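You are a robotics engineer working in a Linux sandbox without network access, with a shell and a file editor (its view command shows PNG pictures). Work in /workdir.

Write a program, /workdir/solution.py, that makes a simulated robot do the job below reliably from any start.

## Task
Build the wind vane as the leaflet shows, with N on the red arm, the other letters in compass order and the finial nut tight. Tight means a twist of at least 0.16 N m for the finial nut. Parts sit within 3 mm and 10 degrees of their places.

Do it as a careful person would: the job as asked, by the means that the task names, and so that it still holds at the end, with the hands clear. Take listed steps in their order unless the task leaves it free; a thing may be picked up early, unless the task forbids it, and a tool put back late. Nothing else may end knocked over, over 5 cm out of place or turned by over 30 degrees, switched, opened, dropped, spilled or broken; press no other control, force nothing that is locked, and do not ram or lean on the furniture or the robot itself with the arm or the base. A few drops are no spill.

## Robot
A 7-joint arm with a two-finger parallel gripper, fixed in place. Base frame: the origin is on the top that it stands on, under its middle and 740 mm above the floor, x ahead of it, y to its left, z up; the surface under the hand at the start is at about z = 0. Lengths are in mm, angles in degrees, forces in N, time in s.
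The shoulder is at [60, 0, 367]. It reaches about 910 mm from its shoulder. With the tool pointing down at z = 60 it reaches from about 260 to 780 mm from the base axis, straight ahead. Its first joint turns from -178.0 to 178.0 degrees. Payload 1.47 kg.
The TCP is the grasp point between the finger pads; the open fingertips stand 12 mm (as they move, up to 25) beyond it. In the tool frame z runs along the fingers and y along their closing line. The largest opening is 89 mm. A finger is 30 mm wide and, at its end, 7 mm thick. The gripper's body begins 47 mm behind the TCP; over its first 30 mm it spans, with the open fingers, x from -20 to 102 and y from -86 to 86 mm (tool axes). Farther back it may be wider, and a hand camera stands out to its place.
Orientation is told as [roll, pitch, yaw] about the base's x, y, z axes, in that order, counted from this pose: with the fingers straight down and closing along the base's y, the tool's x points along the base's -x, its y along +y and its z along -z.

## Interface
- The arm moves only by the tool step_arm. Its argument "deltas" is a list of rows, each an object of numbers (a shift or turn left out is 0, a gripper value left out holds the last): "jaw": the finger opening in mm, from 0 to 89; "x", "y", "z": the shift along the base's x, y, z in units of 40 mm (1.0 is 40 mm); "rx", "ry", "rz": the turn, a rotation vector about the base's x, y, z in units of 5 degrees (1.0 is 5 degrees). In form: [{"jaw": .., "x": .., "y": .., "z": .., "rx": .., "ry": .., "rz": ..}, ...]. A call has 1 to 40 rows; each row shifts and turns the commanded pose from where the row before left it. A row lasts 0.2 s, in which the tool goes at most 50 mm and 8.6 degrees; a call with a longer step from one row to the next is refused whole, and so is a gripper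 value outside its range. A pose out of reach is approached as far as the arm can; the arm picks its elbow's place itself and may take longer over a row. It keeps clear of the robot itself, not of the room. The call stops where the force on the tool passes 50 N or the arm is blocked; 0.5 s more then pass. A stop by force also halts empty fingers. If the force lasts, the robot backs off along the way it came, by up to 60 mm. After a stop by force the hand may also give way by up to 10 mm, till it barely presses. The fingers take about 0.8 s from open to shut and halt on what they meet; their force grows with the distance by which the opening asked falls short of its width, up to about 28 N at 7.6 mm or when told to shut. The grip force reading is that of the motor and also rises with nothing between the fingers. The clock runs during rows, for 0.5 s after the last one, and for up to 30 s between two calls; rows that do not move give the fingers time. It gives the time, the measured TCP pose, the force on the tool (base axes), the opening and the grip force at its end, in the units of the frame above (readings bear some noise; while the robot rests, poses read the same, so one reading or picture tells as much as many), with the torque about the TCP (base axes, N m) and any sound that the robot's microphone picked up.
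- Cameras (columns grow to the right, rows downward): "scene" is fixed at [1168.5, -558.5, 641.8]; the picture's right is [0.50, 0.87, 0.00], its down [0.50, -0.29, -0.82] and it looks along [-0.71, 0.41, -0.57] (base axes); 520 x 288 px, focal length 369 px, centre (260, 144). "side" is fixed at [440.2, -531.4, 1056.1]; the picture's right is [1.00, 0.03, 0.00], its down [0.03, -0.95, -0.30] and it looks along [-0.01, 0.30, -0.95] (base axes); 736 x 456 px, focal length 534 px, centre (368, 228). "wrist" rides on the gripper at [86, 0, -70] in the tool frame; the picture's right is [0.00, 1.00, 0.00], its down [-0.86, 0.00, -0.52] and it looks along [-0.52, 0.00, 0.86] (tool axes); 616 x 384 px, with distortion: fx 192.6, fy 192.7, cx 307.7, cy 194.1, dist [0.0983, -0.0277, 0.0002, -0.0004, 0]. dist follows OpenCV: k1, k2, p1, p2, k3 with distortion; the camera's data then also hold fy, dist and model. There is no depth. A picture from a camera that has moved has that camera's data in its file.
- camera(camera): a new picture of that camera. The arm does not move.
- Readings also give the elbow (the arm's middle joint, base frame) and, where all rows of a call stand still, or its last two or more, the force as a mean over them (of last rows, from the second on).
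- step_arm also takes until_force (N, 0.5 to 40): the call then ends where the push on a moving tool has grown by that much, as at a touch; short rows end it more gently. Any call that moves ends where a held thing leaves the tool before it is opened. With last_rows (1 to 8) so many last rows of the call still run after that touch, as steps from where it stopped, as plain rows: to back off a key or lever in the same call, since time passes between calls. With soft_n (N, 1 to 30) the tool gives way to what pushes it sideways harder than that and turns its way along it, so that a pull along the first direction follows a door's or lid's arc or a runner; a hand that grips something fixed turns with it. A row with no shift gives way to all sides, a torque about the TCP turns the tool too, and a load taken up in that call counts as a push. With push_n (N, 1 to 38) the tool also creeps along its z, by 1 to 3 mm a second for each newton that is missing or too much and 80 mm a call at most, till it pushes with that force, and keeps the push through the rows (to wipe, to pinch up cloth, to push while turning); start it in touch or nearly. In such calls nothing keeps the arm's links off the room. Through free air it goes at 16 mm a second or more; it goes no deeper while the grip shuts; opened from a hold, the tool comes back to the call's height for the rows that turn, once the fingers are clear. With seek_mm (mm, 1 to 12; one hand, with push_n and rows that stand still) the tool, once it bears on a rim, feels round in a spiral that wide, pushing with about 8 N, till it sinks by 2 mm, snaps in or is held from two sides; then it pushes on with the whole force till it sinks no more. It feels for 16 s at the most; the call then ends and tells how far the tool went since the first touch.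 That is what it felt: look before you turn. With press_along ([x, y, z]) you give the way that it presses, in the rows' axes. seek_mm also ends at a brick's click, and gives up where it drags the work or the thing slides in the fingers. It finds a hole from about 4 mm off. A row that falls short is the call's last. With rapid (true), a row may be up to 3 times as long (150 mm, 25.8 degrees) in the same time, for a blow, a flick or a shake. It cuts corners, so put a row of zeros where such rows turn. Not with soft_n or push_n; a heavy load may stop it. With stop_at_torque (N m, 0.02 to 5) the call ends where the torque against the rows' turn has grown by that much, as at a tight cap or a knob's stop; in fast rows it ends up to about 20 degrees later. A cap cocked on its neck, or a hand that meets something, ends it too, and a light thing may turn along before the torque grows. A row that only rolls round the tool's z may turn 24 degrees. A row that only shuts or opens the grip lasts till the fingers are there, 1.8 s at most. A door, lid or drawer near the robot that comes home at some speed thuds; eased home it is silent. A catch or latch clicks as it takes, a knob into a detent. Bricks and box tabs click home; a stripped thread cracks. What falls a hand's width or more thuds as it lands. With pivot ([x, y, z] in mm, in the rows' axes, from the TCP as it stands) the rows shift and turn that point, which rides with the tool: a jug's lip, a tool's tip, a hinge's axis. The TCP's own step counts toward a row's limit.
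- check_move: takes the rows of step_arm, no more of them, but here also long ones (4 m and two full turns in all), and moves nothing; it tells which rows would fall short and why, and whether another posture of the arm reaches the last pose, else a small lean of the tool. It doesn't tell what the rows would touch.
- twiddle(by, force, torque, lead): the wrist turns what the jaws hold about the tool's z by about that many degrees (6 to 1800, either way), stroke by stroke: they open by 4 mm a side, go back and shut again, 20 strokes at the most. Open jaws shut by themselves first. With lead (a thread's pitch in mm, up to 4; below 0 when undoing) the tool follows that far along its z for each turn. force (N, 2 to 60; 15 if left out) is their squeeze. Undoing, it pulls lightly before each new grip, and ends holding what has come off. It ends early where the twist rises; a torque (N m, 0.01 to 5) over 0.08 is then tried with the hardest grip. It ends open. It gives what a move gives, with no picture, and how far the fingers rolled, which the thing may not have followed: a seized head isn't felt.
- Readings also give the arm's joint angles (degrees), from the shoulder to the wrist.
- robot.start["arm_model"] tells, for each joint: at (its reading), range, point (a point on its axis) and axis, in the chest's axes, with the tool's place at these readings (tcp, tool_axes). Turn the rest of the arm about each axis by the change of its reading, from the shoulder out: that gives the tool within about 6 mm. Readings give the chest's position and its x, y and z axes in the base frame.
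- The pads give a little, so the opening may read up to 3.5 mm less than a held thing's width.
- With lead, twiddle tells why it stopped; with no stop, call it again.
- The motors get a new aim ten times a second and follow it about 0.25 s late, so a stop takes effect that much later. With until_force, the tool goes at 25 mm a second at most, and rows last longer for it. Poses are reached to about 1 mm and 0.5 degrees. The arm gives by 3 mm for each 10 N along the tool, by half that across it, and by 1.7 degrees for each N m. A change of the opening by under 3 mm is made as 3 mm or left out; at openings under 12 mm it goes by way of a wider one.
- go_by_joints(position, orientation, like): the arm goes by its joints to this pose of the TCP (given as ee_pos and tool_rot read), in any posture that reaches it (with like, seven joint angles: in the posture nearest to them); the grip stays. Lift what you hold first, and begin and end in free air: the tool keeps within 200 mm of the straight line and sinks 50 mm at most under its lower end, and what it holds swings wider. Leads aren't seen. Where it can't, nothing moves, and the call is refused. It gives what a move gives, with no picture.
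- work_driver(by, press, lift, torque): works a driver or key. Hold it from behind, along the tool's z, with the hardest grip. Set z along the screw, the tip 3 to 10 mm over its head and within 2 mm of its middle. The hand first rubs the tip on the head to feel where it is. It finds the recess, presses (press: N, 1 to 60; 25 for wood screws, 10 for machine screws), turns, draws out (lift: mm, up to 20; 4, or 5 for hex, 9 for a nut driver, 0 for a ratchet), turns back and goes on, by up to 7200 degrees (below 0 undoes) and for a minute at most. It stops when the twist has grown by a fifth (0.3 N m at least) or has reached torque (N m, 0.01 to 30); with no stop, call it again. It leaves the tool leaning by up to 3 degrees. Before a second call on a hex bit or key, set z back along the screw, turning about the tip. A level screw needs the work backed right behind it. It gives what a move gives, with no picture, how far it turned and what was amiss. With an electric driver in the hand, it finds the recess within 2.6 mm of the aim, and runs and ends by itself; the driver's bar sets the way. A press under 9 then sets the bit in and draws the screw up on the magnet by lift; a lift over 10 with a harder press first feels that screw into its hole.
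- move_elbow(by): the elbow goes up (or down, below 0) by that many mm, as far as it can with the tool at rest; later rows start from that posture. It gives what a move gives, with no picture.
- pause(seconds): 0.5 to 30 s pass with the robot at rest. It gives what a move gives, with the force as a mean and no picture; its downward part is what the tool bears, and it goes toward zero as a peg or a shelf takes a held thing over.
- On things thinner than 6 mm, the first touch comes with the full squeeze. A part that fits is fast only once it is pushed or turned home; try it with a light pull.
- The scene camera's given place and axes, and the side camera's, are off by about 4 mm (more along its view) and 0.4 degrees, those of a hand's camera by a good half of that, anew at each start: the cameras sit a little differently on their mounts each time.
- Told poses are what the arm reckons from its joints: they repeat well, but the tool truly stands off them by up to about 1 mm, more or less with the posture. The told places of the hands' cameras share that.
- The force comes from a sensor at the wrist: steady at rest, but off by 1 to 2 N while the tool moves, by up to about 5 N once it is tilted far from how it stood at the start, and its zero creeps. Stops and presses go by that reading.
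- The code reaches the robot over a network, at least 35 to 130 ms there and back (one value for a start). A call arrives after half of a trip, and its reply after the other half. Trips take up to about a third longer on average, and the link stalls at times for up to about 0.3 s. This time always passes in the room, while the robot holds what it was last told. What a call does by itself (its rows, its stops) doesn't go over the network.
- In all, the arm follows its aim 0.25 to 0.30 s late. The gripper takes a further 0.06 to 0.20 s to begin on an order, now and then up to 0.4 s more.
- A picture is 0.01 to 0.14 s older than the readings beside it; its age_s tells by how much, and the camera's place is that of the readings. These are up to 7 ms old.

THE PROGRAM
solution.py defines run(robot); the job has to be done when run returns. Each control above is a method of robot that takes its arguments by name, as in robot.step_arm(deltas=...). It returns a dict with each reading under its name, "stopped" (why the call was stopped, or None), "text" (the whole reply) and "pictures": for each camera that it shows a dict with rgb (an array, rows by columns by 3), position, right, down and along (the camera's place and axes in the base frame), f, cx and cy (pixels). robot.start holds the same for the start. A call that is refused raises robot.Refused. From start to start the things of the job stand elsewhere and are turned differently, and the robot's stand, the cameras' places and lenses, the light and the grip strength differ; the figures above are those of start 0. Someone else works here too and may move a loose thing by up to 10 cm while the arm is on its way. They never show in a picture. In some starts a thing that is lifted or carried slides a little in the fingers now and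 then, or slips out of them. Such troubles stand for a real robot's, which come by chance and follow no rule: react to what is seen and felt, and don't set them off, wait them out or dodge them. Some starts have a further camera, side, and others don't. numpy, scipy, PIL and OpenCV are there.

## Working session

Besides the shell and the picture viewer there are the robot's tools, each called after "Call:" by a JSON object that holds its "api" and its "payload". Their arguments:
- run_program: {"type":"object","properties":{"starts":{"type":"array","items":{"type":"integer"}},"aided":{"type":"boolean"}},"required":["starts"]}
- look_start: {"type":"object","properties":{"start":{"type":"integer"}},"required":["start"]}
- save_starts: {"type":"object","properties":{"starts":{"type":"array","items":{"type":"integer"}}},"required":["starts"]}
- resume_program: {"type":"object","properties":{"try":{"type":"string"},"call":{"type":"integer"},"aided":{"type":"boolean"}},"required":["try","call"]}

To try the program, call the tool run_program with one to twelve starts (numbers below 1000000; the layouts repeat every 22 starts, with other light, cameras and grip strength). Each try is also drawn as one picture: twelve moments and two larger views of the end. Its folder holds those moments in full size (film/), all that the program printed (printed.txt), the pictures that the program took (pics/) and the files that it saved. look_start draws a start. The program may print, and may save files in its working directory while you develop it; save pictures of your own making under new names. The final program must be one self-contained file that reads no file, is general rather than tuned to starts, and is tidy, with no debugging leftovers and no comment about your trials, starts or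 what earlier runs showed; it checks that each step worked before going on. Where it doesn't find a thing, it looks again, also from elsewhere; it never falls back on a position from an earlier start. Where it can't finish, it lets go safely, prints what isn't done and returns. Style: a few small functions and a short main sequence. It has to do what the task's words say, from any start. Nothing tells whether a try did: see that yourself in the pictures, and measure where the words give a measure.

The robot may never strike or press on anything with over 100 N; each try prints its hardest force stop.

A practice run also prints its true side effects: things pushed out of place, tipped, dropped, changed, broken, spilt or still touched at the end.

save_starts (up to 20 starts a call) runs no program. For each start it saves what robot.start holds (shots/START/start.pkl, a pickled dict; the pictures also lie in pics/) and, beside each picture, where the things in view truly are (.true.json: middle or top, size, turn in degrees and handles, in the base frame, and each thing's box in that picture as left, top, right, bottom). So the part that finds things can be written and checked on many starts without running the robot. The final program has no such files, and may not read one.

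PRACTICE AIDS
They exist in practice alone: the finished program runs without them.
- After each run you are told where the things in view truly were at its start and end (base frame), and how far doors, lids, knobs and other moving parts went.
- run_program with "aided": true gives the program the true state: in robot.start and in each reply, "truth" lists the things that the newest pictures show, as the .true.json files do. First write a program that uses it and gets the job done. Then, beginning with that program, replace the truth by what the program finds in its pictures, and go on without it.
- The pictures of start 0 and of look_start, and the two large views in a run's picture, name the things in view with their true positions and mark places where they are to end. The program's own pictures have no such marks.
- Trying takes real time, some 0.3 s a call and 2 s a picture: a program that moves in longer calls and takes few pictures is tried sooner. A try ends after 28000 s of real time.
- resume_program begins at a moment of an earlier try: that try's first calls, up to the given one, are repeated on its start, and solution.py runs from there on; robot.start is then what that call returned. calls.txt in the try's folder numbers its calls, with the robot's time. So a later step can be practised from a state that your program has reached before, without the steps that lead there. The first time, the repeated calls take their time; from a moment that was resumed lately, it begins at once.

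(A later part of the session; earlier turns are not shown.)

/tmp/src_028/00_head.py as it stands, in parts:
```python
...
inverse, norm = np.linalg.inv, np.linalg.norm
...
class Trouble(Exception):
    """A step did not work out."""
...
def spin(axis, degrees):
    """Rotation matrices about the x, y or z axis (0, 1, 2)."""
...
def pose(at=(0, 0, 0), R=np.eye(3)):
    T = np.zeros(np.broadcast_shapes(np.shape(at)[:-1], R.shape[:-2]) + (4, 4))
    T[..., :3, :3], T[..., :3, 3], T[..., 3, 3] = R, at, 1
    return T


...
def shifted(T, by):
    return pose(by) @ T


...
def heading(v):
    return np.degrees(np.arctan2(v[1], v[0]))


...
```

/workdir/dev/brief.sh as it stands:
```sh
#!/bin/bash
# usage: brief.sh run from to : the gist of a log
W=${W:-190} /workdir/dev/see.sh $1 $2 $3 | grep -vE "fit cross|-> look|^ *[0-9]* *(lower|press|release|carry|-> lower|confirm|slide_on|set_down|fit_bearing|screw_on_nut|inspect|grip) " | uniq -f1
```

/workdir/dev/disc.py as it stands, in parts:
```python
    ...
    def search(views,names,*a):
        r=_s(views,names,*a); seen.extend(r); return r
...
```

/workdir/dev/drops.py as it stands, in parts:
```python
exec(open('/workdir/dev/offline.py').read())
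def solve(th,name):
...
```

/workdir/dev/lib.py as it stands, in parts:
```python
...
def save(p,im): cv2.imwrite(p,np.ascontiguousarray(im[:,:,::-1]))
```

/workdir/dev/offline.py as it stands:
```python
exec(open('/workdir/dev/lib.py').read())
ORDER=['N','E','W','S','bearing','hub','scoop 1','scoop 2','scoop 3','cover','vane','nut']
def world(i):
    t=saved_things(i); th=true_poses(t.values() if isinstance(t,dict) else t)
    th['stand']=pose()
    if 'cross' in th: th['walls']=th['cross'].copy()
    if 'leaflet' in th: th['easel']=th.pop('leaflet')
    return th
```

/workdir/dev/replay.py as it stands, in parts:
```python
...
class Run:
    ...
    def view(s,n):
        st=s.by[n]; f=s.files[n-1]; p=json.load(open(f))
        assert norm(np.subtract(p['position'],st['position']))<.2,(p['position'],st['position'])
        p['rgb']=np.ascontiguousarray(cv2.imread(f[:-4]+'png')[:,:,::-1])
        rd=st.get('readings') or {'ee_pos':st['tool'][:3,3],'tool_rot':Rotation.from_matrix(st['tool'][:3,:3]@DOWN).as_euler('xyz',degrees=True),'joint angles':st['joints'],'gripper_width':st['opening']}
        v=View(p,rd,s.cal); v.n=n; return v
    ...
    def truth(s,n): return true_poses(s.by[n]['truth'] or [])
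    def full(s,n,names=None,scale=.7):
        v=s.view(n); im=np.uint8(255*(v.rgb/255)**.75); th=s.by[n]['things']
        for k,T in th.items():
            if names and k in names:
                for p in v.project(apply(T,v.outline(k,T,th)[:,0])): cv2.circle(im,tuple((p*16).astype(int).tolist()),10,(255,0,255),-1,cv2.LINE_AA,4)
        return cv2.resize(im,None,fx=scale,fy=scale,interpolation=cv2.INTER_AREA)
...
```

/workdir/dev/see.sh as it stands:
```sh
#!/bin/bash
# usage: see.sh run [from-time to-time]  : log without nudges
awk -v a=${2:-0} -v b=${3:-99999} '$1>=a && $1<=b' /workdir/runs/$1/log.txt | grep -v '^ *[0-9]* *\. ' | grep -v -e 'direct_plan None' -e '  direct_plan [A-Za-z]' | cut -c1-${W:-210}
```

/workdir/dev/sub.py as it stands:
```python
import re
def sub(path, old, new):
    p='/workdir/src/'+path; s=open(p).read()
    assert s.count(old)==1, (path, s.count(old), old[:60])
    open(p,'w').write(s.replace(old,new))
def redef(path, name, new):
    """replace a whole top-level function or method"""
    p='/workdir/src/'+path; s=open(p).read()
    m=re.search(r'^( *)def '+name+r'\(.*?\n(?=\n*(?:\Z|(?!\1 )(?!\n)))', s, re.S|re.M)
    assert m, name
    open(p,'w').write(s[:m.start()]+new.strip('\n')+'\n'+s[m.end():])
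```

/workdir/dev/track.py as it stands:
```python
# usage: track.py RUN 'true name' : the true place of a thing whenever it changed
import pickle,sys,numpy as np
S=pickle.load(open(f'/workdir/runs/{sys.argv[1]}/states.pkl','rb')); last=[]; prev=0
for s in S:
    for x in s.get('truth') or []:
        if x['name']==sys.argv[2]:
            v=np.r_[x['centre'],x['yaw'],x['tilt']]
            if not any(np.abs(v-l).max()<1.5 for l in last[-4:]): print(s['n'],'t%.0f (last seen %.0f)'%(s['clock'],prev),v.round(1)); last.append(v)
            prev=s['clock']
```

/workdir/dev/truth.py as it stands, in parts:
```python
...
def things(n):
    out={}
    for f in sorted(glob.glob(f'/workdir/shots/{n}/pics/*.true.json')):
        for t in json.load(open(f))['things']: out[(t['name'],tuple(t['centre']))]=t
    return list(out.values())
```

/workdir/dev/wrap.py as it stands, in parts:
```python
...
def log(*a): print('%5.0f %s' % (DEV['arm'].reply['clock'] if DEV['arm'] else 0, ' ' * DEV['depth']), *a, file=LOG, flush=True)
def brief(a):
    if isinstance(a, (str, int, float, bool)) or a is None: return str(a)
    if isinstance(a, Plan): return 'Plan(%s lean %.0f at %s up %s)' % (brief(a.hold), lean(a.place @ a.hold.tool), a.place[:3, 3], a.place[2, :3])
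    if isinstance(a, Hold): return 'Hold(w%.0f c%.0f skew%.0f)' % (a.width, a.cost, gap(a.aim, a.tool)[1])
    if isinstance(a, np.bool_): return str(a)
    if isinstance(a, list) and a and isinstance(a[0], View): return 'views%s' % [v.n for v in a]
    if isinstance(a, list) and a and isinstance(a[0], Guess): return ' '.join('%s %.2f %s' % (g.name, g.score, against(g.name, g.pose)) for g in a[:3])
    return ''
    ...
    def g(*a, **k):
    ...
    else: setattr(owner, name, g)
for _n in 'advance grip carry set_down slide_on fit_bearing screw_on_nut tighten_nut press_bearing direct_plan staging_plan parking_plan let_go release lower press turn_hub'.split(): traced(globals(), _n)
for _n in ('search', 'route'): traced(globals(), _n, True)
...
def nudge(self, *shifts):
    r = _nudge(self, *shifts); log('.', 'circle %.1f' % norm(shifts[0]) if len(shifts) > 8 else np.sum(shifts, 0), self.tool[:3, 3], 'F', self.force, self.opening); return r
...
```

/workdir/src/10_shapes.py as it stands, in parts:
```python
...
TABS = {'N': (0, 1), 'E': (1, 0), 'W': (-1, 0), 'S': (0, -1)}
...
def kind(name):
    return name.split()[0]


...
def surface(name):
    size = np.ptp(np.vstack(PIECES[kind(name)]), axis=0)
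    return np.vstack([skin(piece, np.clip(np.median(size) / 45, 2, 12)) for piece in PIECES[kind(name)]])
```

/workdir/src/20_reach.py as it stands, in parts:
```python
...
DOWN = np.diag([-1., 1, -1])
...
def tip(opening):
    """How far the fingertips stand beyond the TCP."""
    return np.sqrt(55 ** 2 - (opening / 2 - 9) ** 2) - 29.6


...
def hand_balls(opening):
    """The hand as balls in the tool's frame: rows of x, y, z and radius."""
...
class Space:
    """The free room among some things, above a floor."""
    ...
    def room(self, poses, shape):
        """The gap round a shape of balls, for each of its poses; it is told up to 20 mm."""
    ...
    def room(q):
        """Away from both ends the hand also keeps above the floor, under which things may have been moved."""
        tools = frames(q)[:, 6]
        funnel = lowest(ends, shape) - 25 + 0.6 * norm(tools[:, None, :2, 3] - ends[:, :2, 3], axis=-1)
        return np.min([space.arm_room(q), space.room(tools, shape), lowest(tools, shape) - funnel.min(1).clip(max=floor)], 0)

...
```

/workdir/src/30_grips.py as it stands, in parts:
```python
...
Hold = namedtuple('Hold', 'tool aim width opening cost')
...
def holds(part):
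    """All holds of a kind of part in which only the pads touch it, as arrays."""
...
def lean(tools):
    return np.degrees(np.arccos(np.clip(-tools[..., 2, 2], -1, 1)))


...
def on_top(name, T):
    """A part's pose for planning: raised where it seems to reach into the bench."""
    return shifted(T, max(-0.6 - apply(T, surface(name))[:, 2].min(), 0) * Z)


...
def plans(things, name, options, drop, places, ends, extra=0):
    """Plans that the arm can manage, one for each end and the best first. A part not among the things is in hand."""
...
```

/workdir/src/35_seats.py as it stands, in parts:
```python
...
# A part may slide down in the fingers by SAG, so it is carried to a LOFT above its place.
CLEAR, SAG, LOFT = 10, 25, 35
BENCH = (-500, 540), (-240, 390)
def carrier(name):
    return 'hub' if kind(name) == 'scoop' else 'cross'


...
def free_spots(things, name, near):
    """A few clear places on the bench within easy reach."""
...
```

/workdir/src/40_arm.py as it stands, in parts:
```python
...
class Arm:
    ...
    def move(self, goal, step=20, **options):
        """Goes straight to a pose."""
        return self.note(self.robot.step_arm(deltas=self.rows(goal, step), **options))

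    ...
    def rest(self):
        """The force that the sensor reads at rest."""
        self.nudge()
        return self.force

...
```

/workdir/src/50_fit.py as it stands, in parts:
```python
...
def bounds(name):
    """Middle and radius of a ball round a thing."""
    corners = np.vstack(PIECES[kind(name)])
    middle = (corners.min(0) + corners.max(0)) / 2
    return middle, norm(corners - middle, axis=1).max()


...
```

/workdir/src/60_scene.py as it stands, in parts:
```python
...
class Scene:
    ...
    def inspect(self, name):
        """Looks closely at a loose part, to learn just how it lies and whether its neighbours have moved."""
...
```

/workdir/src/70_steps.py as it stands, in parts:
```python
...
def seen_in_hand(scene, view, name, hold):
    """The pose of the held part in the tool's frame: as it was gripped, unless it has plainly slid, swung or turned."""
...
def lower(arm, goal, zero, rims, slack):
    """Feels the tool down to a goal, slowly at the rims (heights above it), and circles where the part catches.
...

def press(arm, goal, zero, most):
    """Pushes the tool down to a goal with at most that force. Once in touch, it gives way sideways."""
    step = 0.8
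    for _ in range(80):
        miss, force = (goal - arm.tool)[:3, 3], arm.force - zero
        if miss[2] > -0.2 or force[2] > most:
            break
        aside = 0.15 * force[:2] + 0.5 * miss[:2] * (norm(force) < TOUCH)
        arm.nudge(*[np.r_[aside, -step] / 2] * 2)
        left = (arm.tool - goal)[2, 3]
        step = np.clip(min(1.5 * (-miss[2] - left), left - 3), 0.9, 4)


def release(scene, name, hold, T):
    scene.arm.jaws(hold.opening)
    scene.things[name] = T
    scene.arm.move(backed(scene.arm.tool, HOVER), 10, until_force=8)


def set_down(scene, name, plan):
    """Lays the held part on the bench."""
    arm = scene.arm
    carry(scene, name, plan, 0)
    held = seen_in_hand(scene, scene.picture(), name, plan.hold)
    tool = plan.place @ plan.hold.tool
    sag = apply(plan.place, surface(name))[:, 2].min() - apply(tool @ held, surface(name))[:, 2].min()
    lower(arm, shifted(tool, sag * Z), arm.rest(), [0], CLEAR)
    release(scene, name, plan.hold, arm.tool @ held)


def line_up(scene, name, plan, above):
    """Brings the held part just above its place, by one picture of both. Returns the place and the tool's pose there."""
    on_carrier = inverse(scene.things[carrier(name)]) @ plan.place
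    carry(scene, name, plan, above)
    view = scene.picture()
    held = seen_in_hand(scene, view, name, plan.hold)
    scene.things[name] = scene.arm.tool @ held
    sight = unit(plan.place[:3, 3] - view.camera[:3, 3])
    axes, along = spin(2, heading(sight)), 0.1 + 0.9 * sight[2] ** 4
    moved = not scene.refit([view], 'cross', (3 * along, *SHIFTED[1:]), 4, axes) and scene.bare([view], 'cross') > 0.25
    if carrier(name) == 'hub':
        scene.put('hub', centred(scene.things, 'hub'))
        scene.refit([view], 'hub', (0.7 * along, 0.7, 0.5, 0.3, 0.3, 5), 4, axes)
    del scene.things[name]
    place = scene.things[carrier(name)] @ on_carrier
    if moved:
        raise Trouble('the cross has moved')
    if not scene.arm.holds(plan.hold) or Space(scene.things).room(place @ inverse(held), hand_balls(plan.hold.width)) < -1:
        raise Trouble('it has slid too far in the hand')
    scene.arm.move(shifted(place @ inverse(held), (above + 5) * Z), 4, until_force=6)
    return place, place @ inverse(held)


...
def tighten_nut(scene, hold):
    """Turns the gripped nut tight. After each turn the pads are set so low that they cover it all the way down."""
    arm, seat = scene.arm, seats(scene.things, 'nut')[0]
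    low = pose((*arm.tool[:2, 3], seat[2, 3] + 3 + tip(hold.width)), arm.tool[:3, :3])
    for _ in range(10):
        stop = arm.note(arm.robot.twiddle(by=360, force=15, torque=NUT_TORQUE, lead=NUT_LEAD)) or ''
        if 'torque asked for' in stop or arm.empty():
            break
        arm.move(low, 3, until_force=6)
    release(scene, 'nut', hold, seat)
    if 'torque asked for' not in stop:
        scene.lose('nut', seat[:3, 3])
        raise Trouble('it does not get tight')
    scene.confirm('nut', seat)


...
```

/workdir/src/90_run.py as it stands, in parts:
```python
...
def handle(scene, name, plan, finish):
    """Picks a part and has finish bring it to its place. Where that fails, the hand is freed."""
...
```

```bash
cd /workdir && dev/see.sh 036_start66 160 260 | cut -c1-170 | head -70; echo; dev/brief.sh 036_start87 1385 1470 | head -30
```

```text
  166    -> lower True 0s
  166    release N Hold(w5 c13 skew0)
  170    confirm N
  184     -> look views[22, 23] 1s
  184     fit cross [22, 23] share 0.57 moved [ 0.4 -0.  -0.2] [-0.1 -0.1  0.2] err[ 0.6 -0.2 -0.1][-0. -0.  0.]
  184     fit N [22, 23] share 0.16 moved [-0.  -0.7 -0.4] [-0.3  0.5 -0.2] err[-64.4 -13.   33.2][ -0.   0. 103.]
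  184     lose N
  200     -> look views[24, 25, 26] 2s
  200     fit cross [24, 25, 26] share 0.58 moved [-0.4  0.3  1.1] [ 0.1  0.2 -0.1] err[0.2 0.1 1. ][-0. -0.  0.]
  200     lose N
  200    !! confirm it does not sit on its seat
  200   !! slide_on it does not sit on its seat
  216   -> look views[27, 28] 1s
  216   fit cross [27, 28] share 0.60 moved [ 0.2 -0.3 -0.2] [ 0.1 -0.  -0.1] err[ 0.4 -0.1  0.7][ 0. -0. -0.]
  216  !! advance it does not sit on its seat
  216  advance N
  216   find_on_cross N
  234    -> look views[29, 30] 1s
  234    fit cross [29, 30] share 0.59 moved [-0.1 -0.1 -0.2] [-0.1  0.1  0. ] err[ 0.4 -0.3  0.5][-0. -0. -0.]
  234   -> find_on_cross False 2s
  234   find_again N
  251    -> look views[31, 32, 33] 2s
  251    -> search N 0.96 err[ 0.3 -0.1  0.7][22. 97.  0.] N 0.96 err[ 0.3 -0.1  0.7][22. 97.  0.] N 0.84 err[ 0.2 -0.1  0.7][-134.   31. -115.] 1s
  251    discovered N err[ 0.3 -0.1  0.7][22. 97.  0.] |
  251   -> find_again True 3s
  251   inspect N

 1393     spin hub [-0.1  0.1 -1.7] err[ 0.9 -0.5  0.8][ 0. -1.] yaw on cross 119
 1393     fit cover [113, 114] share 0.53 moved [0.3 0.1 1.3] [ 0.1  0.1 -0.6] err[-0.1  0.3  0.9]0.0
 1393  advance vane
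 1413    -> search vane 0.81 err[-0.9 -1.1  0.6][-0.  0.  0.] vane 0.44 err[  0.7  -5.5 -11.6][ 0. -0. -0.] vane 0.42 err[-12.5 -17.1 -11.7][ -0.  -0. 178.] 1s
 1413   -> direct_plan Plan(Hold(w20 c2 skew0) lean 0 at [470.6 166.2 112.4] up [ 0. -0.  1.]) 2s
 1420    fit vane [118] share 0.51 moved [ 0.6  0.6 -1.2] [-0.6  0.2 -0.1] err[-0.3 -0.4 -0.7][-1.  1.  0.]
 1424    STOP stopped in row 6: the force on the tool changed by as much as was asked; the commanded pose now lies on the row's line, as far along as the tool got [579.8  28.8  44.6] [ 0.4 -
 1425   !! grip the hand met something
 1425  !! advance the hand met something
 1425  advance vane
 1446    -> search vane 0.81 err[-1.7 -1.6  0.8][-0.  0.  0.] vane 0.48 err[  0.9  -4.6 -11.6][ 0. -0. -0.] vane 0.43 err[ -8.4 -11.8 -11.7][-0. -0.  2.] 1s
 1446   -> direct_plan Plan(Hold(w20 c3 skew0) lean 0 at [470.6 166.2 112.4] up [ 0. -0.  1.]) 2s
 1452    fit vane [122] share 0.49 moved [ 0.3  0.5 -1.1] [-0.4 -0.   0.1] err[-1.2 -1.  -0.8][-1.  0.  0.]
 1457    shut 20.2 F [ 0.8 -0.6 -0.3] lean 1
 1467    INHAND vane 123 lean 0 camup 0.0 nominal err[ 1.4  0.1 -0.5][ 1. -1.  2.] used err[ 0.6 -0.3  0.1][-0.  2.  1.] w 20.2
```

```bash
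cd /workdir && python - <<'EOF'
import sys; sys.path.insert(0,'/workdir/dev')
from sub import sub
sub('70_steps.py',"""    low = pose((*arm.tool[:2, 3], seat[2, 3] + 3 + tip(hold.width)), arm.tool[:3, :3])
""","""    low = (*arm.tool[:2, 3], seat[2, 3] + 3 + tip(hold.width))
""")
sub('70_steps.py',"        arm.move(low, 3, until_force=6)\n","        arm.move(pose(low, spin(2, heading(-arm.tool[:3, 0])) @ DOWN), 3, until_force=6)\n")
EOF
awk '$1>=110 && $1<=170' runs/036_start66/log.txt | cut -c1-190 | head -60; grep "^ 1424" runs/036_start87/log.txt | cut -c130-330
```

```text
  116    -> look views[17, 18, 19] 2s
  116    -> search N 0.89 err[0.8 0.2 0.4][ 0.  0. -0.] N 0.79 err[0.8 0.4 0.3][   0.   -0. -180.] N 0.79 err[0.8 0.4 0.3][   0.   -0. -180.] 0s
  116    fit hub [17, 18, 19] share 0.48 moved [-0.6 -0.2  0.3] [ 0.3  0.1 -0.5] err[ 0.7 -0.2  0.5][0. 0.]
  116   direct_plan N
  116   -> direct_plan Plan(Hold(w5 c13 skew0) lean 30 at [450.4  -9.9  14.9] up [0. 0. 1.]) 4s
  116   grip N Hold(w5 c13 skew0)
  126    fit N [20] share 0.56 moved [ 0.   0.1 -0.2] [-0.1 -0.1  0.3] err[0.8 0.3 0.4][-0. -0.  0.]
  131    shut 5.1 F [0.1 0.4 0.1] lean 30
  134   slide_on N Plan(Hold(w5 c13 skew0) lean 30 at [450.4  -9.9  14.9] up [0. 0. 1.])
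  134    carry N Plan(Hold(w5 c13 skew0) lean 30 at [450.4  -9.9  14.9] up [0. 0. 1.]) 11.5
  144    INHAND N 21 lean 30 camup 0.5 nominal err[-2.3 -0.2 14. ][ 0. -0. -0.] used err[ -2.2   0.1 -13.4][0. 0. 0.] w 5.1
  144    fit cross [21] share 0.56 moved [-0.1 -0.3 -0.7] [-0.  -0.2 -0.1] err[ 0.2 -0.2  0.1][-0. -0. -0.]
  147    . 0.0 [449.6 -10.4 104.9] F [ 0.4  0.  -0.3] 5.1
  147    lower 6
  148     . [-0.  -0.1 -2.3] [449.8 -10.  102.9] F [ 0.3  0.4 -0.4] 5.1
  149     . [-0.2 -0.3 -0.9] [448.6 -11.2 101.7] F [0.2 0.3 0. ] 5.1
  151     . [ 0.7  0.5 -0.9] [449.5 -10.1 101.6] F [ 0.2  0.4 -0.1] 5.1
  152     . [ 0.  -0.3 -0.9] [449.7 -10.  100.3] F [ 0.1  0.4 -0.1] 5.1
  154     . [-0.   0.1 -0.9] [449.6 -10.1  99.4] F [0.3 0.1 0. ] 5.1
  155     . [-0.   0.  -0.9] [449.6 -10.   99.4] F [0.4 0.  0.1] 5.1
  156     . [ 0.   0.  -0.9] [449.9 -10.1  98.3] F [0.3 0.2 0.2] 5.1
  158     . [-0.   0.  -0.9] [449.7 -10.1  97.2] F [ 0.   0.1 -0.3] 5.1
  159     . [-0.1  0.  -0.9] [449.7 -10.   95.8] F [ 0.1  0.4 -0.1] 5.1
  161     . [-0.   0.1 -4.7] [449.8 -10.   92.1] F [ 0.   0.2 -0.4] 5.1
  162     . [-0.1  0.  -1. ] [449.7 -10.1  90.9] F [ 0.2  0.6 -0.1] 5.1
  163     . [-0.   0.1 -0.9] [449.9 -10.3  89.7] F [ 0.1  0.5 -0.1] 5.1
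  165     . [-0.   0.1 -0.9] [449.9 -10.3  89.7] F [ 0.2  0.4 -0.1] 5.1
  166     . [-0.   0.1 -0.9] [449.8 -10.1  88.6] F [0.  0.5 0. ] 5.1
  166    -> lower True 0s
  166    release N Hold(w5 c13 skew0)
  170    confirm N
ine, as far along as the tool got [579.8  28.8  44.6] [ 0.4 -0.3 -0.5] 31.3
```

```bash
cd /workdir && cat > /tmp/v.py <<'EOF'
exec(open('/workdir/dev/replay.py').read())
from types import SimpleNamespace as NS
R=Run('036_start66'); n=21; st=R.by[n]; v=R.view(n); hold=Hold(*st['hold']); tool=st['tool']
_best=best
def best(g):
    for x in g[:11]: print('%.2f'%x.score,np.round(x.pose[:3,3]-g[0].pose[:3,3],1))
    return _best(g)
held=seen_in_hand(NS(arm=NS(tool=tool),things=st['things']),v,'N',hold)
ims=[]
for T in (tool@held,R.truth(n)['N']):
    st['things']['N']=T; ims.append(R.full(n,['N'],1)[150:550,280:650])
save('/tmp/a.png',np.hstack(ims))
EOF
OMP_NUM_THREADS=1 python /tmp/v.py
```

```text
0.24 [0. 0. 0.]
0.25 [-1.1 -0.1 -7.7]
0.25 [-1.1 -0.3 -8.8]
0.34 [ -0.7  -0.3 -15.5]
0.34 [ -0.7  -0.3 -15.8]
0.35 [ -0.7  -0.4 -16.1]
0.35 [ -0.7  -0.3 -16.5]
0.36 [ -0.7  -0.3 -16.8]
0.38 [ -1.2  -0.4 -25.6]
0.39 [ -1.3  -0.2 -27.5]
0.39 [ -1.2  -0.2 -30.1]
```

View /tmp/a.png

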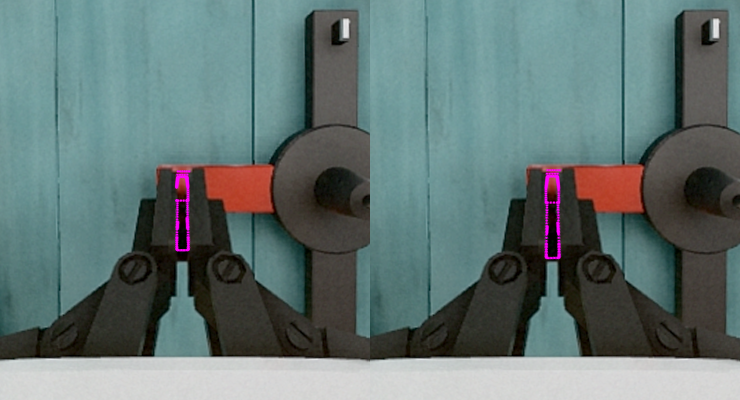

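```bash
cd /workdir && python - <<'EOF'
import re,glob,numpy as np
n=0; out=[]
for f in sorted(glob.glob('runs/03[2-9]_*/log.txt')):
    for l in open(f):
        m=re.search(r'INHAND (\S+(?: \d(?= \d))?) (\d+) lean (\d+) camup (\S+) nominal err\[(.*?)\].*used err\[(.*?)\]',l)
        if m:
            a,b=[np.array(m.group(k).split(),float) for k in (5,6)]; n+=1
            if (abs(a[2])>3.5 or abs(b[2])>3.5) and np.hypot(*a[:2])<15: out.append('%s %s l%s u%s %.0f>%.0f(%.1f)'%(f[5:-8].replace('_start',':'),m.group(1),m.group(3),m.group(4),a[2],b[2],np.hypot(*b[:2])))
print(n,len(out)); print(' | '.join(out))
EOF
```

```text
395 22
032:2 W l10 u0.2 34>-2(0.6) | 032:2 scoop 2 l40 u-0.6 5>0(7.3) | 032:23 scoop 1 l10 u0.2 -4>-3(3.0) | 032:23 scoop 1 l30 u0.5 -1>-4(0.9) | 033:14 E l30 u0.5 -1>-33(2.1) | 033:47 S l30 u0.5 1>-22(0.5) | 034:44 N l30 u0.5 -0>-12(2.5) | 034:44 W l20 u0.3 -0>-26(1.7) | 034:44 S l0 u0.0 31>-4(2.5) | 034:52 scoop 2 l60 u0.9 -1>-8(2.3) | 034:52 scoop 2 l55 u0.8 1>-8(0.8) | 034:57 N l0 u0.0 4>-15(0.4) | 034:57 hub l40 u0.6 13>12(6.5) | 034:57 hub l40 u0.6 13>13(5.4) | 034:61 S l0 u0.0 4>3(1.8) | 034:63 scoop 1 l61 u0.8 5>5(3.4) | 036:66 N l30 u0.5 14>-13(2.2) | 036:67 W l0 u-0.0 12>1(0.9) | 036:68 scoop 3 l0 u0.0 -4>-2(0.5) | 036:69 S l30 u0.5 0>-20(0.4) | 036:69 scoop 3 l70 u0.9 -3>-4(2.8) | 036:85 S l20 u0.3 1>-18(0.7)
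```

```bash
cd /workdir && cat > /tmp/e2.py <<'EOF'
import sys; sys.path.insert(0,'/workdir/dev')
from sub import sub, redef
sub('70_steps.py', '''def press(arm, goal, zero, most):''', '''def touch_down(arm, goal, within):
    """Lowers the tool to a goal, or till the held part touches, which it may do within some height above it."""
    lower(arm, goal, arm.rest(), np.arange(0, within + 1, 5), np.inf)


def sounded(arm, goal, rim, sag):
    """A picture tells poorly how far a part has slid down, so it is set on the rim. Returns the goal as felt."""
    arm.move(shifted(goal, rim + 5 * Z), 4, until_force=6)
    touch_down(arm, shifted(goal, rim - (sag + 2) * Z), sag + 5)
    height = (arm.tool - goal)[2, 3] - rim[2] + 0.5
    arm.nudge(2 * Z, 2 * Z)
    return shifted(goal, height * Z)


def press(arm, goal, zero, most):''')
sub('70_steps.py', '''    lower(arm, shifted(tool, sag * Z), arm.rest(), [0], CLEAR)
    release(scene, name, plan.hold, arm.tool @ held)
''', '''    touch_down(arm, shifted(tool, min(sag, 0) * Z), abs(sag) + 5)
    release(scene, name, plan.hold, on_top(name, arm.tool @ held))
''')
sub('70_steps.py', '''    if not scene.arm.holds(plan.hold) or Space(scene.things).room(place @ inverse(held), hand_balls(plan.hold.width)) < -1:
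        raise Trouble('it has slid too far in the hand')
    scene.arm.move(shifted(place @ inverse(held), (above + 5) * Z), 4, until_force=6)
    return place, place @ inverse(held)
''', '''    if not scene.arm.holds(plan.hold) or Space(scene.things).room(goal, hand_balls(plan.hold.width)) < -1:
        raise Trouble('it has slid too far in the hand')
    if (sag := (goal - place @ plan.hold.tool)[2, 3]) > 3:
        goal = sounded(scene.arm, goal, 5 * place[:3, 1] + above * Z, sag)
    scene.arm.move(shifted(goal, (above + 5) * Z), 4, until_force=6)
    return place, goal
''')
sub('70_steps.py', '''    place = scene.things[carrier(name)] @ on_carrier
''', '''    place = scene.things[carrier(name)] @ on_carrier
    goal = place @ inverse(held)
''')
sub('35_seats.py', "CLEAR, SAG, LOFT = 10, 25, 35", "SAG, LOFT = 25, 35")
EOF
python /tmp/e2.py; grep -n "CLEAR" src/*.py; sed -i "s/release lower press turn_hub'/release lower press turn_hub sounded'/" dev/wrap.py
cat > dev/flip.py <<'EOF'


# ======================== dev: lay some parts down in odd poses before they are fitted ========================
_adv2, ODD = advance, {'hub': [90, 180], 'cover': [125, 180], 'nut': [90], 'N': [100], 'vane': [90]}
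def odd_plan(things, name, tilt):
    R0 = [spin(0, tilt) @ spin(2, a) for a in (range(0, 360, 60) if name not in TABS and name != 'vane' else [0])]
    laid = lambda R: pose(-np.array((*(R @ bounds(name)[0])[:2], (surface(name) @ R[2]).min())), R)
    spots = np.vstack([pose(spot, spin(2, range(0, 360, 30))) for spot in free_spots(things, name, things[name][:3, 3])])
    for t in (0, 10, 20, 30):
        places = (spots[:, None] @ [laid(spin(0, t * np.sign(tilt - 90.5) * -1) @ R) for R in R0]).reshape(-1, 4, 4)
        if plan := next(plans(things, name, holds(kind(name)), LOFT, places, places), None): return plan
def advance(scene, name):
    while ODD.get(name) and name in scene.things:
        tilt = ODD[name].pop(0)
        scene.inspect(name)
        if plan := odd_plan(scene.things, name, tilt):
            log('ODD', name, tilt, brief(plan)); handle(scene, name, plan, set_down)
        else: log('ODD none', name, tilt)
    return _adv2(scene, name)
EOF
dev/build.sh dev/truthpose.py dev/wrap.py dev/flip.py && OMP_NUM_THREADS=1 python dev/smoke.py | tail -3
cat > /tmp/t.py <<'EOF'
exec(open('/workdir/dev/offline.py').read())
advance=None; exec(open('/workdir/dev/flip.py').read())
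th=world(6)
for name,tilts in ODD.items():
    for t in tilts:
        p=odd_plan(th,name,t); print(name,t,p and (p.hold.width,round(float(lean(p.place@p.hold.tool))),p.place[2,:3].round(2)),flush=True)
        if p: th[name]=p.place
EOF
OMP_NUM_THREADS=1 timeout 500 python /tmp/t.py
```

```text
1937 solution.py
hub 90 (np.int64(54), 40, array([0.87, 0.5 , 0.  ]))
hub 180 (np.int64(54), 60, array([ 0.,  0., -1.]))
cover 125 (np.int64(19), 35, array([ 0.  , -0.97, -0.26]))
cover 180 (np.int64(54), 50, array([ 0., -0., -1.]))
nut 90 None
N 100 (np.int64(30), 30, array([0., 1., 0.]))
vane 90 (np.int64(20), 60, array([0., 1., 0.]))smoke ok
```

Call:
{"api": "run_program", "payload": {"starts": [67,72,73,76], "aided": true}}

```text
start 67: the program ran to its end; ended at 2713 s after 1519 calls; force stops 0; side effects: none; picture: runs/037_start67/film.png
truly, at the start (base frame, mm): north letter middle [690.0, -62.0, 27.0], turned -101.0 degrees; east letter middle [568.0, -313.0, 27.0], turned -72.0 degrees; south letter middle [627.0, -71.0, 27.0], turned 129.0 degrees; west letter middle [681.0, 4.0, 27.0], turned -71.0 degrees; ball bearing middle [683.0, -153.0, 5.0], turned -101.0 degrees; cup hub middle [814.0, -30.0, 11.0], turned -111.0 degrees; wind scoop middle [91.0, -219.0, 9.0], turned -30.0 degrees; wind scoop middle [282.0, -76.0, 9.0], turned 78.0 degrees; wind scoop middle [152.0, -312.0, 9.0], turned 19.0 degrees; hub cover middle [305.0, -311.0, 15.0], turned -92.0 degrees; fish vane middle [294.0, 24.0, 25.0], turned -177.0 degrees; finial nut middle [159.0, -244.0, 14.0], turned -176.0 degrees; vane rest middle [460.0, 33.0, 12.0], turned -177.0 degrees; compass cross middle [450.0, -135.0, 73.0], turned -180.0 degrees; cup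 board middle [205.0, -115.0, 10.0], turned -180.0 degrees
truly, at the end (base frame, mm): north letter middle [449.0, -239.0, 41.0], turned 179.0 degrees; east letter middle [345.0, -135.0, 41.0], turned -180.0 degrees; south letter middle [449.0, -30.0, 41.0], turned 179.0 degrees; west letter middle [554.0, -135.0, 41.0], turned 0.0 degrees; ball bearing middle [449.0, -135.0, 55.0], turned -117.0 degrees; cup hub middle [449.0, -134.0, 71.0], turned -64.0 degrees; wind scoop middle [491.0, -159.0, 85.0], turned -34.0 degrees; wind scoop middle [451.0, -86.0, 85.0], turned 86.0 degrees; wind scoop middle [407.0, -158.0, 85.0], turned -154.0 degrees; hub cover middle [449.0, -135.0, 97.0], turned -102.0 degrees; fish vane middle [461.0, -135.0, 132.0], turned 179.0 degrees; finial nut middle [449.0, -135.0, 148.0], turned -38.0 degrees; compass cross middle [449.0, -135.0, 73.0], turned 180.0 degrees; leaflet middle [478.0, -471.0, 133.0], turned -175.0 degrees; vane rest middle [461.0, 33.0, 12.0], turned -177.0 degrees; cup board middle [205.0, -115.0, 10.0], turned -180.0 degrees
hub: it is not where it was
scoop 1: the held thing left the tool; the commanded pose is now the measured one
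The wind vane is built.

start 72: the program ran to its end; ended at 2701 s after 1519 calls; force stops 0; side effects: none; picture: runs/037_start72/film.png
truly, at the start (base frame, mm): north letter middle [46.0, -178.0, 27.0], turned -127.0 degrees; east letter middle [189.0, -40.0, 27.0], turned -161.0 degrees; south letter middle [192.0, -377.0, 27.0], turned -49.0 degrees; west letter middle [259.0, 65.0, 27.0], turned 51.0 degrees; ball bearing middle [488.0, -129.0, 5.0], turned -50.0 degrees; cup hub middle [403.0, -41.0, 11.0], turned 58.0 degrees; wind scoop middle [573.0, -427.0, 9.0], turned 43.0 degrees; wind scoop middle [652.0, -416.0, 9.0], turned 106.0 degrees; wind scoop middle [446.0, -359.0, 14.0], turned 121.0 degrees; hub cover middle [730.0, -331.0, 15.0], turned -134.0 degrees; fish vane middle [355.0, -445.0, 20.0], turned 124.0 degrees; finial nut middle [614.0, -348.0, 14.0], turned 87.0 degrees; leaflet middle [619.0, -29.0, 133.0], turned -49.0 degrees; compass cross middle [343.0, -223.0, 73.0], turned -45.0 degrees
truly, at the end (base frame, mm): north letter middle [417.0, -149.0, 41.0], turned -46.0 degrees; east letter middle [416.0, -297.0, 41.0], turned -45.0 degrees; south letter middle [269.0, -297.0, 41.0], turned -45.0 degrees; west letter middle [268.0, -149.0, 41.0], turned -45.0 degrees; ball bearing middle [342.0, -223.0, 55.0], turned 77.0 degrees; cup hub middle [342.0, -223.0, 71.0], turned -48.0 degrees; wind scoop middle [308.0, -257.0, 85.0], turned -138.0 degrees; wind scoop middle [330.0, -176.0, 85.0], turned 102.0 degrees; wind scoop middle [389.0, -236.0, 85.0], turned -18.0 degrees; hub cover middle [342.0, -223.0, 97.0], turned 33.0 degrees; fish vane middle [334.0, -215.0, 132.0], turned -45.0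 degrees; finial nut middle [342.0, -223.0, 148.0], turned -96.0 degrees; compass cross middle [342.0, -223.0, 73.0], turned -45.0 degrees; vane rest middle [223.0, -343.0, 12.0], turned -45.0 degrees; cup board middle [488.0, -413.0, 10.0], turned -45.0 degrees; leaflet middle [619.0, -29.0, 133.0], turned -49.0 degrees
hub: it is not where it was
scoop 1: it is not where it was
cover: it is not where it was
cover: it is not to be seen
cover: it is not to be seen
cover: it is not to be seen
cover: it is not to be seen
cover: it is not to be seen
The wind vane is built.

start 73: the program ran to its end; ended at 2465 s after 1386 calls; force stops 0; side effects: none; picture: runs/037_start73/film.png
truly, at the start (base frame, mm): north letter middle [255.0, 147.0, 27.0], turned -179.0 degrees; east letter middle [376.0, 298.0, 27.0], turned -79.0 degrees; south letter middle [452.0, -27.0, 27.0], turned -43.0 degrees; west letter middle [404.0, -86.0, 27.0], turned -59.0 degrees; ball bearing middle [316.0, 101.0, 5.0], turned 65.0 degrees; cup hub middle [291.0, -44.0, 11.0], turned 121.0 degrees; wind scoop middle [598.0, 444.0, 9.0], turned 59.0 degrees; wind scoop middle [655.0, 388.0, 14.0], turned 61.0 degrees; wind scoop middle [695.0, 138.0, 9.0], turned 129.0 degrees; hub cover middle [541.0, 601.0, 15.0], turned -54.0 degrees; fish vane middle [585.0, 52.0, 32.0], turned 45.0 degrees; finial nut middle [550.0, 464.0, 14.0], turned -75.0 degrees; vane rest middle [584.0, 52.0, 12.0], turned 45.0 degrees; compass cross middle [470.0, 166.0, 73.0], turned 45.0 degrees
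truly, at the end (base frame, mm): north letter middle [395.0, 240.0, 41.0], turned 45.0 degrees; east letter middle [543.0, 239.0, 41.0], turned 45.0 degrees; south letter middle [543.0, 91.0, 41.0], turned 45.0 degrees; west letter middle [395.0, 91.0, 41.0], turned -135.0 degrees; cup hub middle [469.0, 165.0, 71.0], turned -77.0 degrees; wind scoop middle [422.0, 153.0, 85.0], turned -167.0 degrees; wind scoop middle [480.0, 212.0, 85.0], turned 73.0 degrees; wind scoop middle [503.0, 132.0, 85.0], turned -47.0 degrees; hub cover middle [469.0, 165.0, 97.0], turned -175.0 degrees; fish vane middle [461.0, 157.0, 132.0], turned 45.0 degrees; finial nut middle [469.0, 165.0, 148.0], turned 87.0 degrees; compass cross middle [469.0, 165.0, 73.0], turned 45.0 degrees; vane rest middle [583.0, 52.0, 12.0], turned 45.0 degrees; cup board middle [656.0, 302.0, 10.0], turned 40.0 degrees; leaflet middle [232.0, 400.0, 133.0], turned 37.0 degrees
hub: it is not where it was
The wind vane is built.

start 76: the program ran to its end; ended at 2745 s after 1620 calls; force stops 0; side effects: none; picture: runs/037_start76/film.png
truly, at the start (base frame, mm): north letter middle [255.0, 88.0, 27.0], turned 129.0 degrees; east letter middle [225.0, -198.0, 27.0], turned -131.0 degrees; south letter middle [328.0, -178.0, 27.0], turned -84.0 degrees; west letter middle [267.0, -102.0, 27.0], turned -2.0 degrees; ball bearing middle [368.0, 292.0, 5.0], turned -109.0 degrees; cup hub middle [423.0, -139.0, 11.0], turned 134.0 degrees; wind scoop middle [541.0, 257.0, 12.0], turned -62.0 degrees; wind scoop middle [614.0, 145.0, 9.0], turned 139.0 degrees; wind scoop middle [576.0, 515.0, 9.0], turned 10.0 degrees; hub cover middle [493.0, 400.0, 15.0], turned 86.0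 degrees; fish vane middle [544.0, -9.0, 32.0], turned 35.0 degrees; finial nut middle [743.0, 359.0, 14.0], turned 60.0 degrees; compass cross middle [435.0, 131.0, 73.0], turned 45.0 degrees; cup board middle [596.0, 291.0, 10.0], turned 39.0 degrees; vane rest middle [543.0, -10.0, 12.0], turned 35.0 degrees; leaflet middle [250.0, 431.0, 133.0], turned 38.0 degrees
truly, at the end (base frame, mm): north letter middle [359.0, 204.0, 41.0], turned 45.0 degrees; east letter middle [507.0, 204.0, 41.0], turned 45.0 degrees; south letter middle [506.0, 56.0, 41.0], turned 46.0 degrees; west letter middle [359.0, 56.0, 41.0], turned -135.0 degrees; ball bearing middle [432.0, 130.0, 55.0], turned 28.0 degrees; cup hub middle [432.0, 130.0, 71.0], turned 44.0 degrees; wind scoop middle [385.0, 116.0, 85.0], turned -166.0 degrees; wind scoop middle [444.0, 177.0, 85.0], turned 73.0 degrees; wind scoop middle [467.0, 96.0, 85.0], turned -47.0 degrees; hub cover middle [433.0, 130.0, 97.0], turned 66.0 degrees; fish vane middle [425.0, 123.0, 132.0], turned 45.0 degrees; finial nut middle [432.0, 130.0, 148.0], turned -174.0 degrees; compass cross middle [432.0, 130.0, 73.0], turned 45.0 degrees; vane rest middle [543.0, -10.0, 12.0], turned 35.0 degrees; cup board middle [596.0, 291.0, 10.0], turned 39.0 degrees; leaflet middle [250.0, 431.0, 133.0], turned 38.0 degrees
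W: the held thing left the tool; the commanded pose is now the measured one
scoop 1: it does not go on
cover: it slipped out
The wind vane is built.
```

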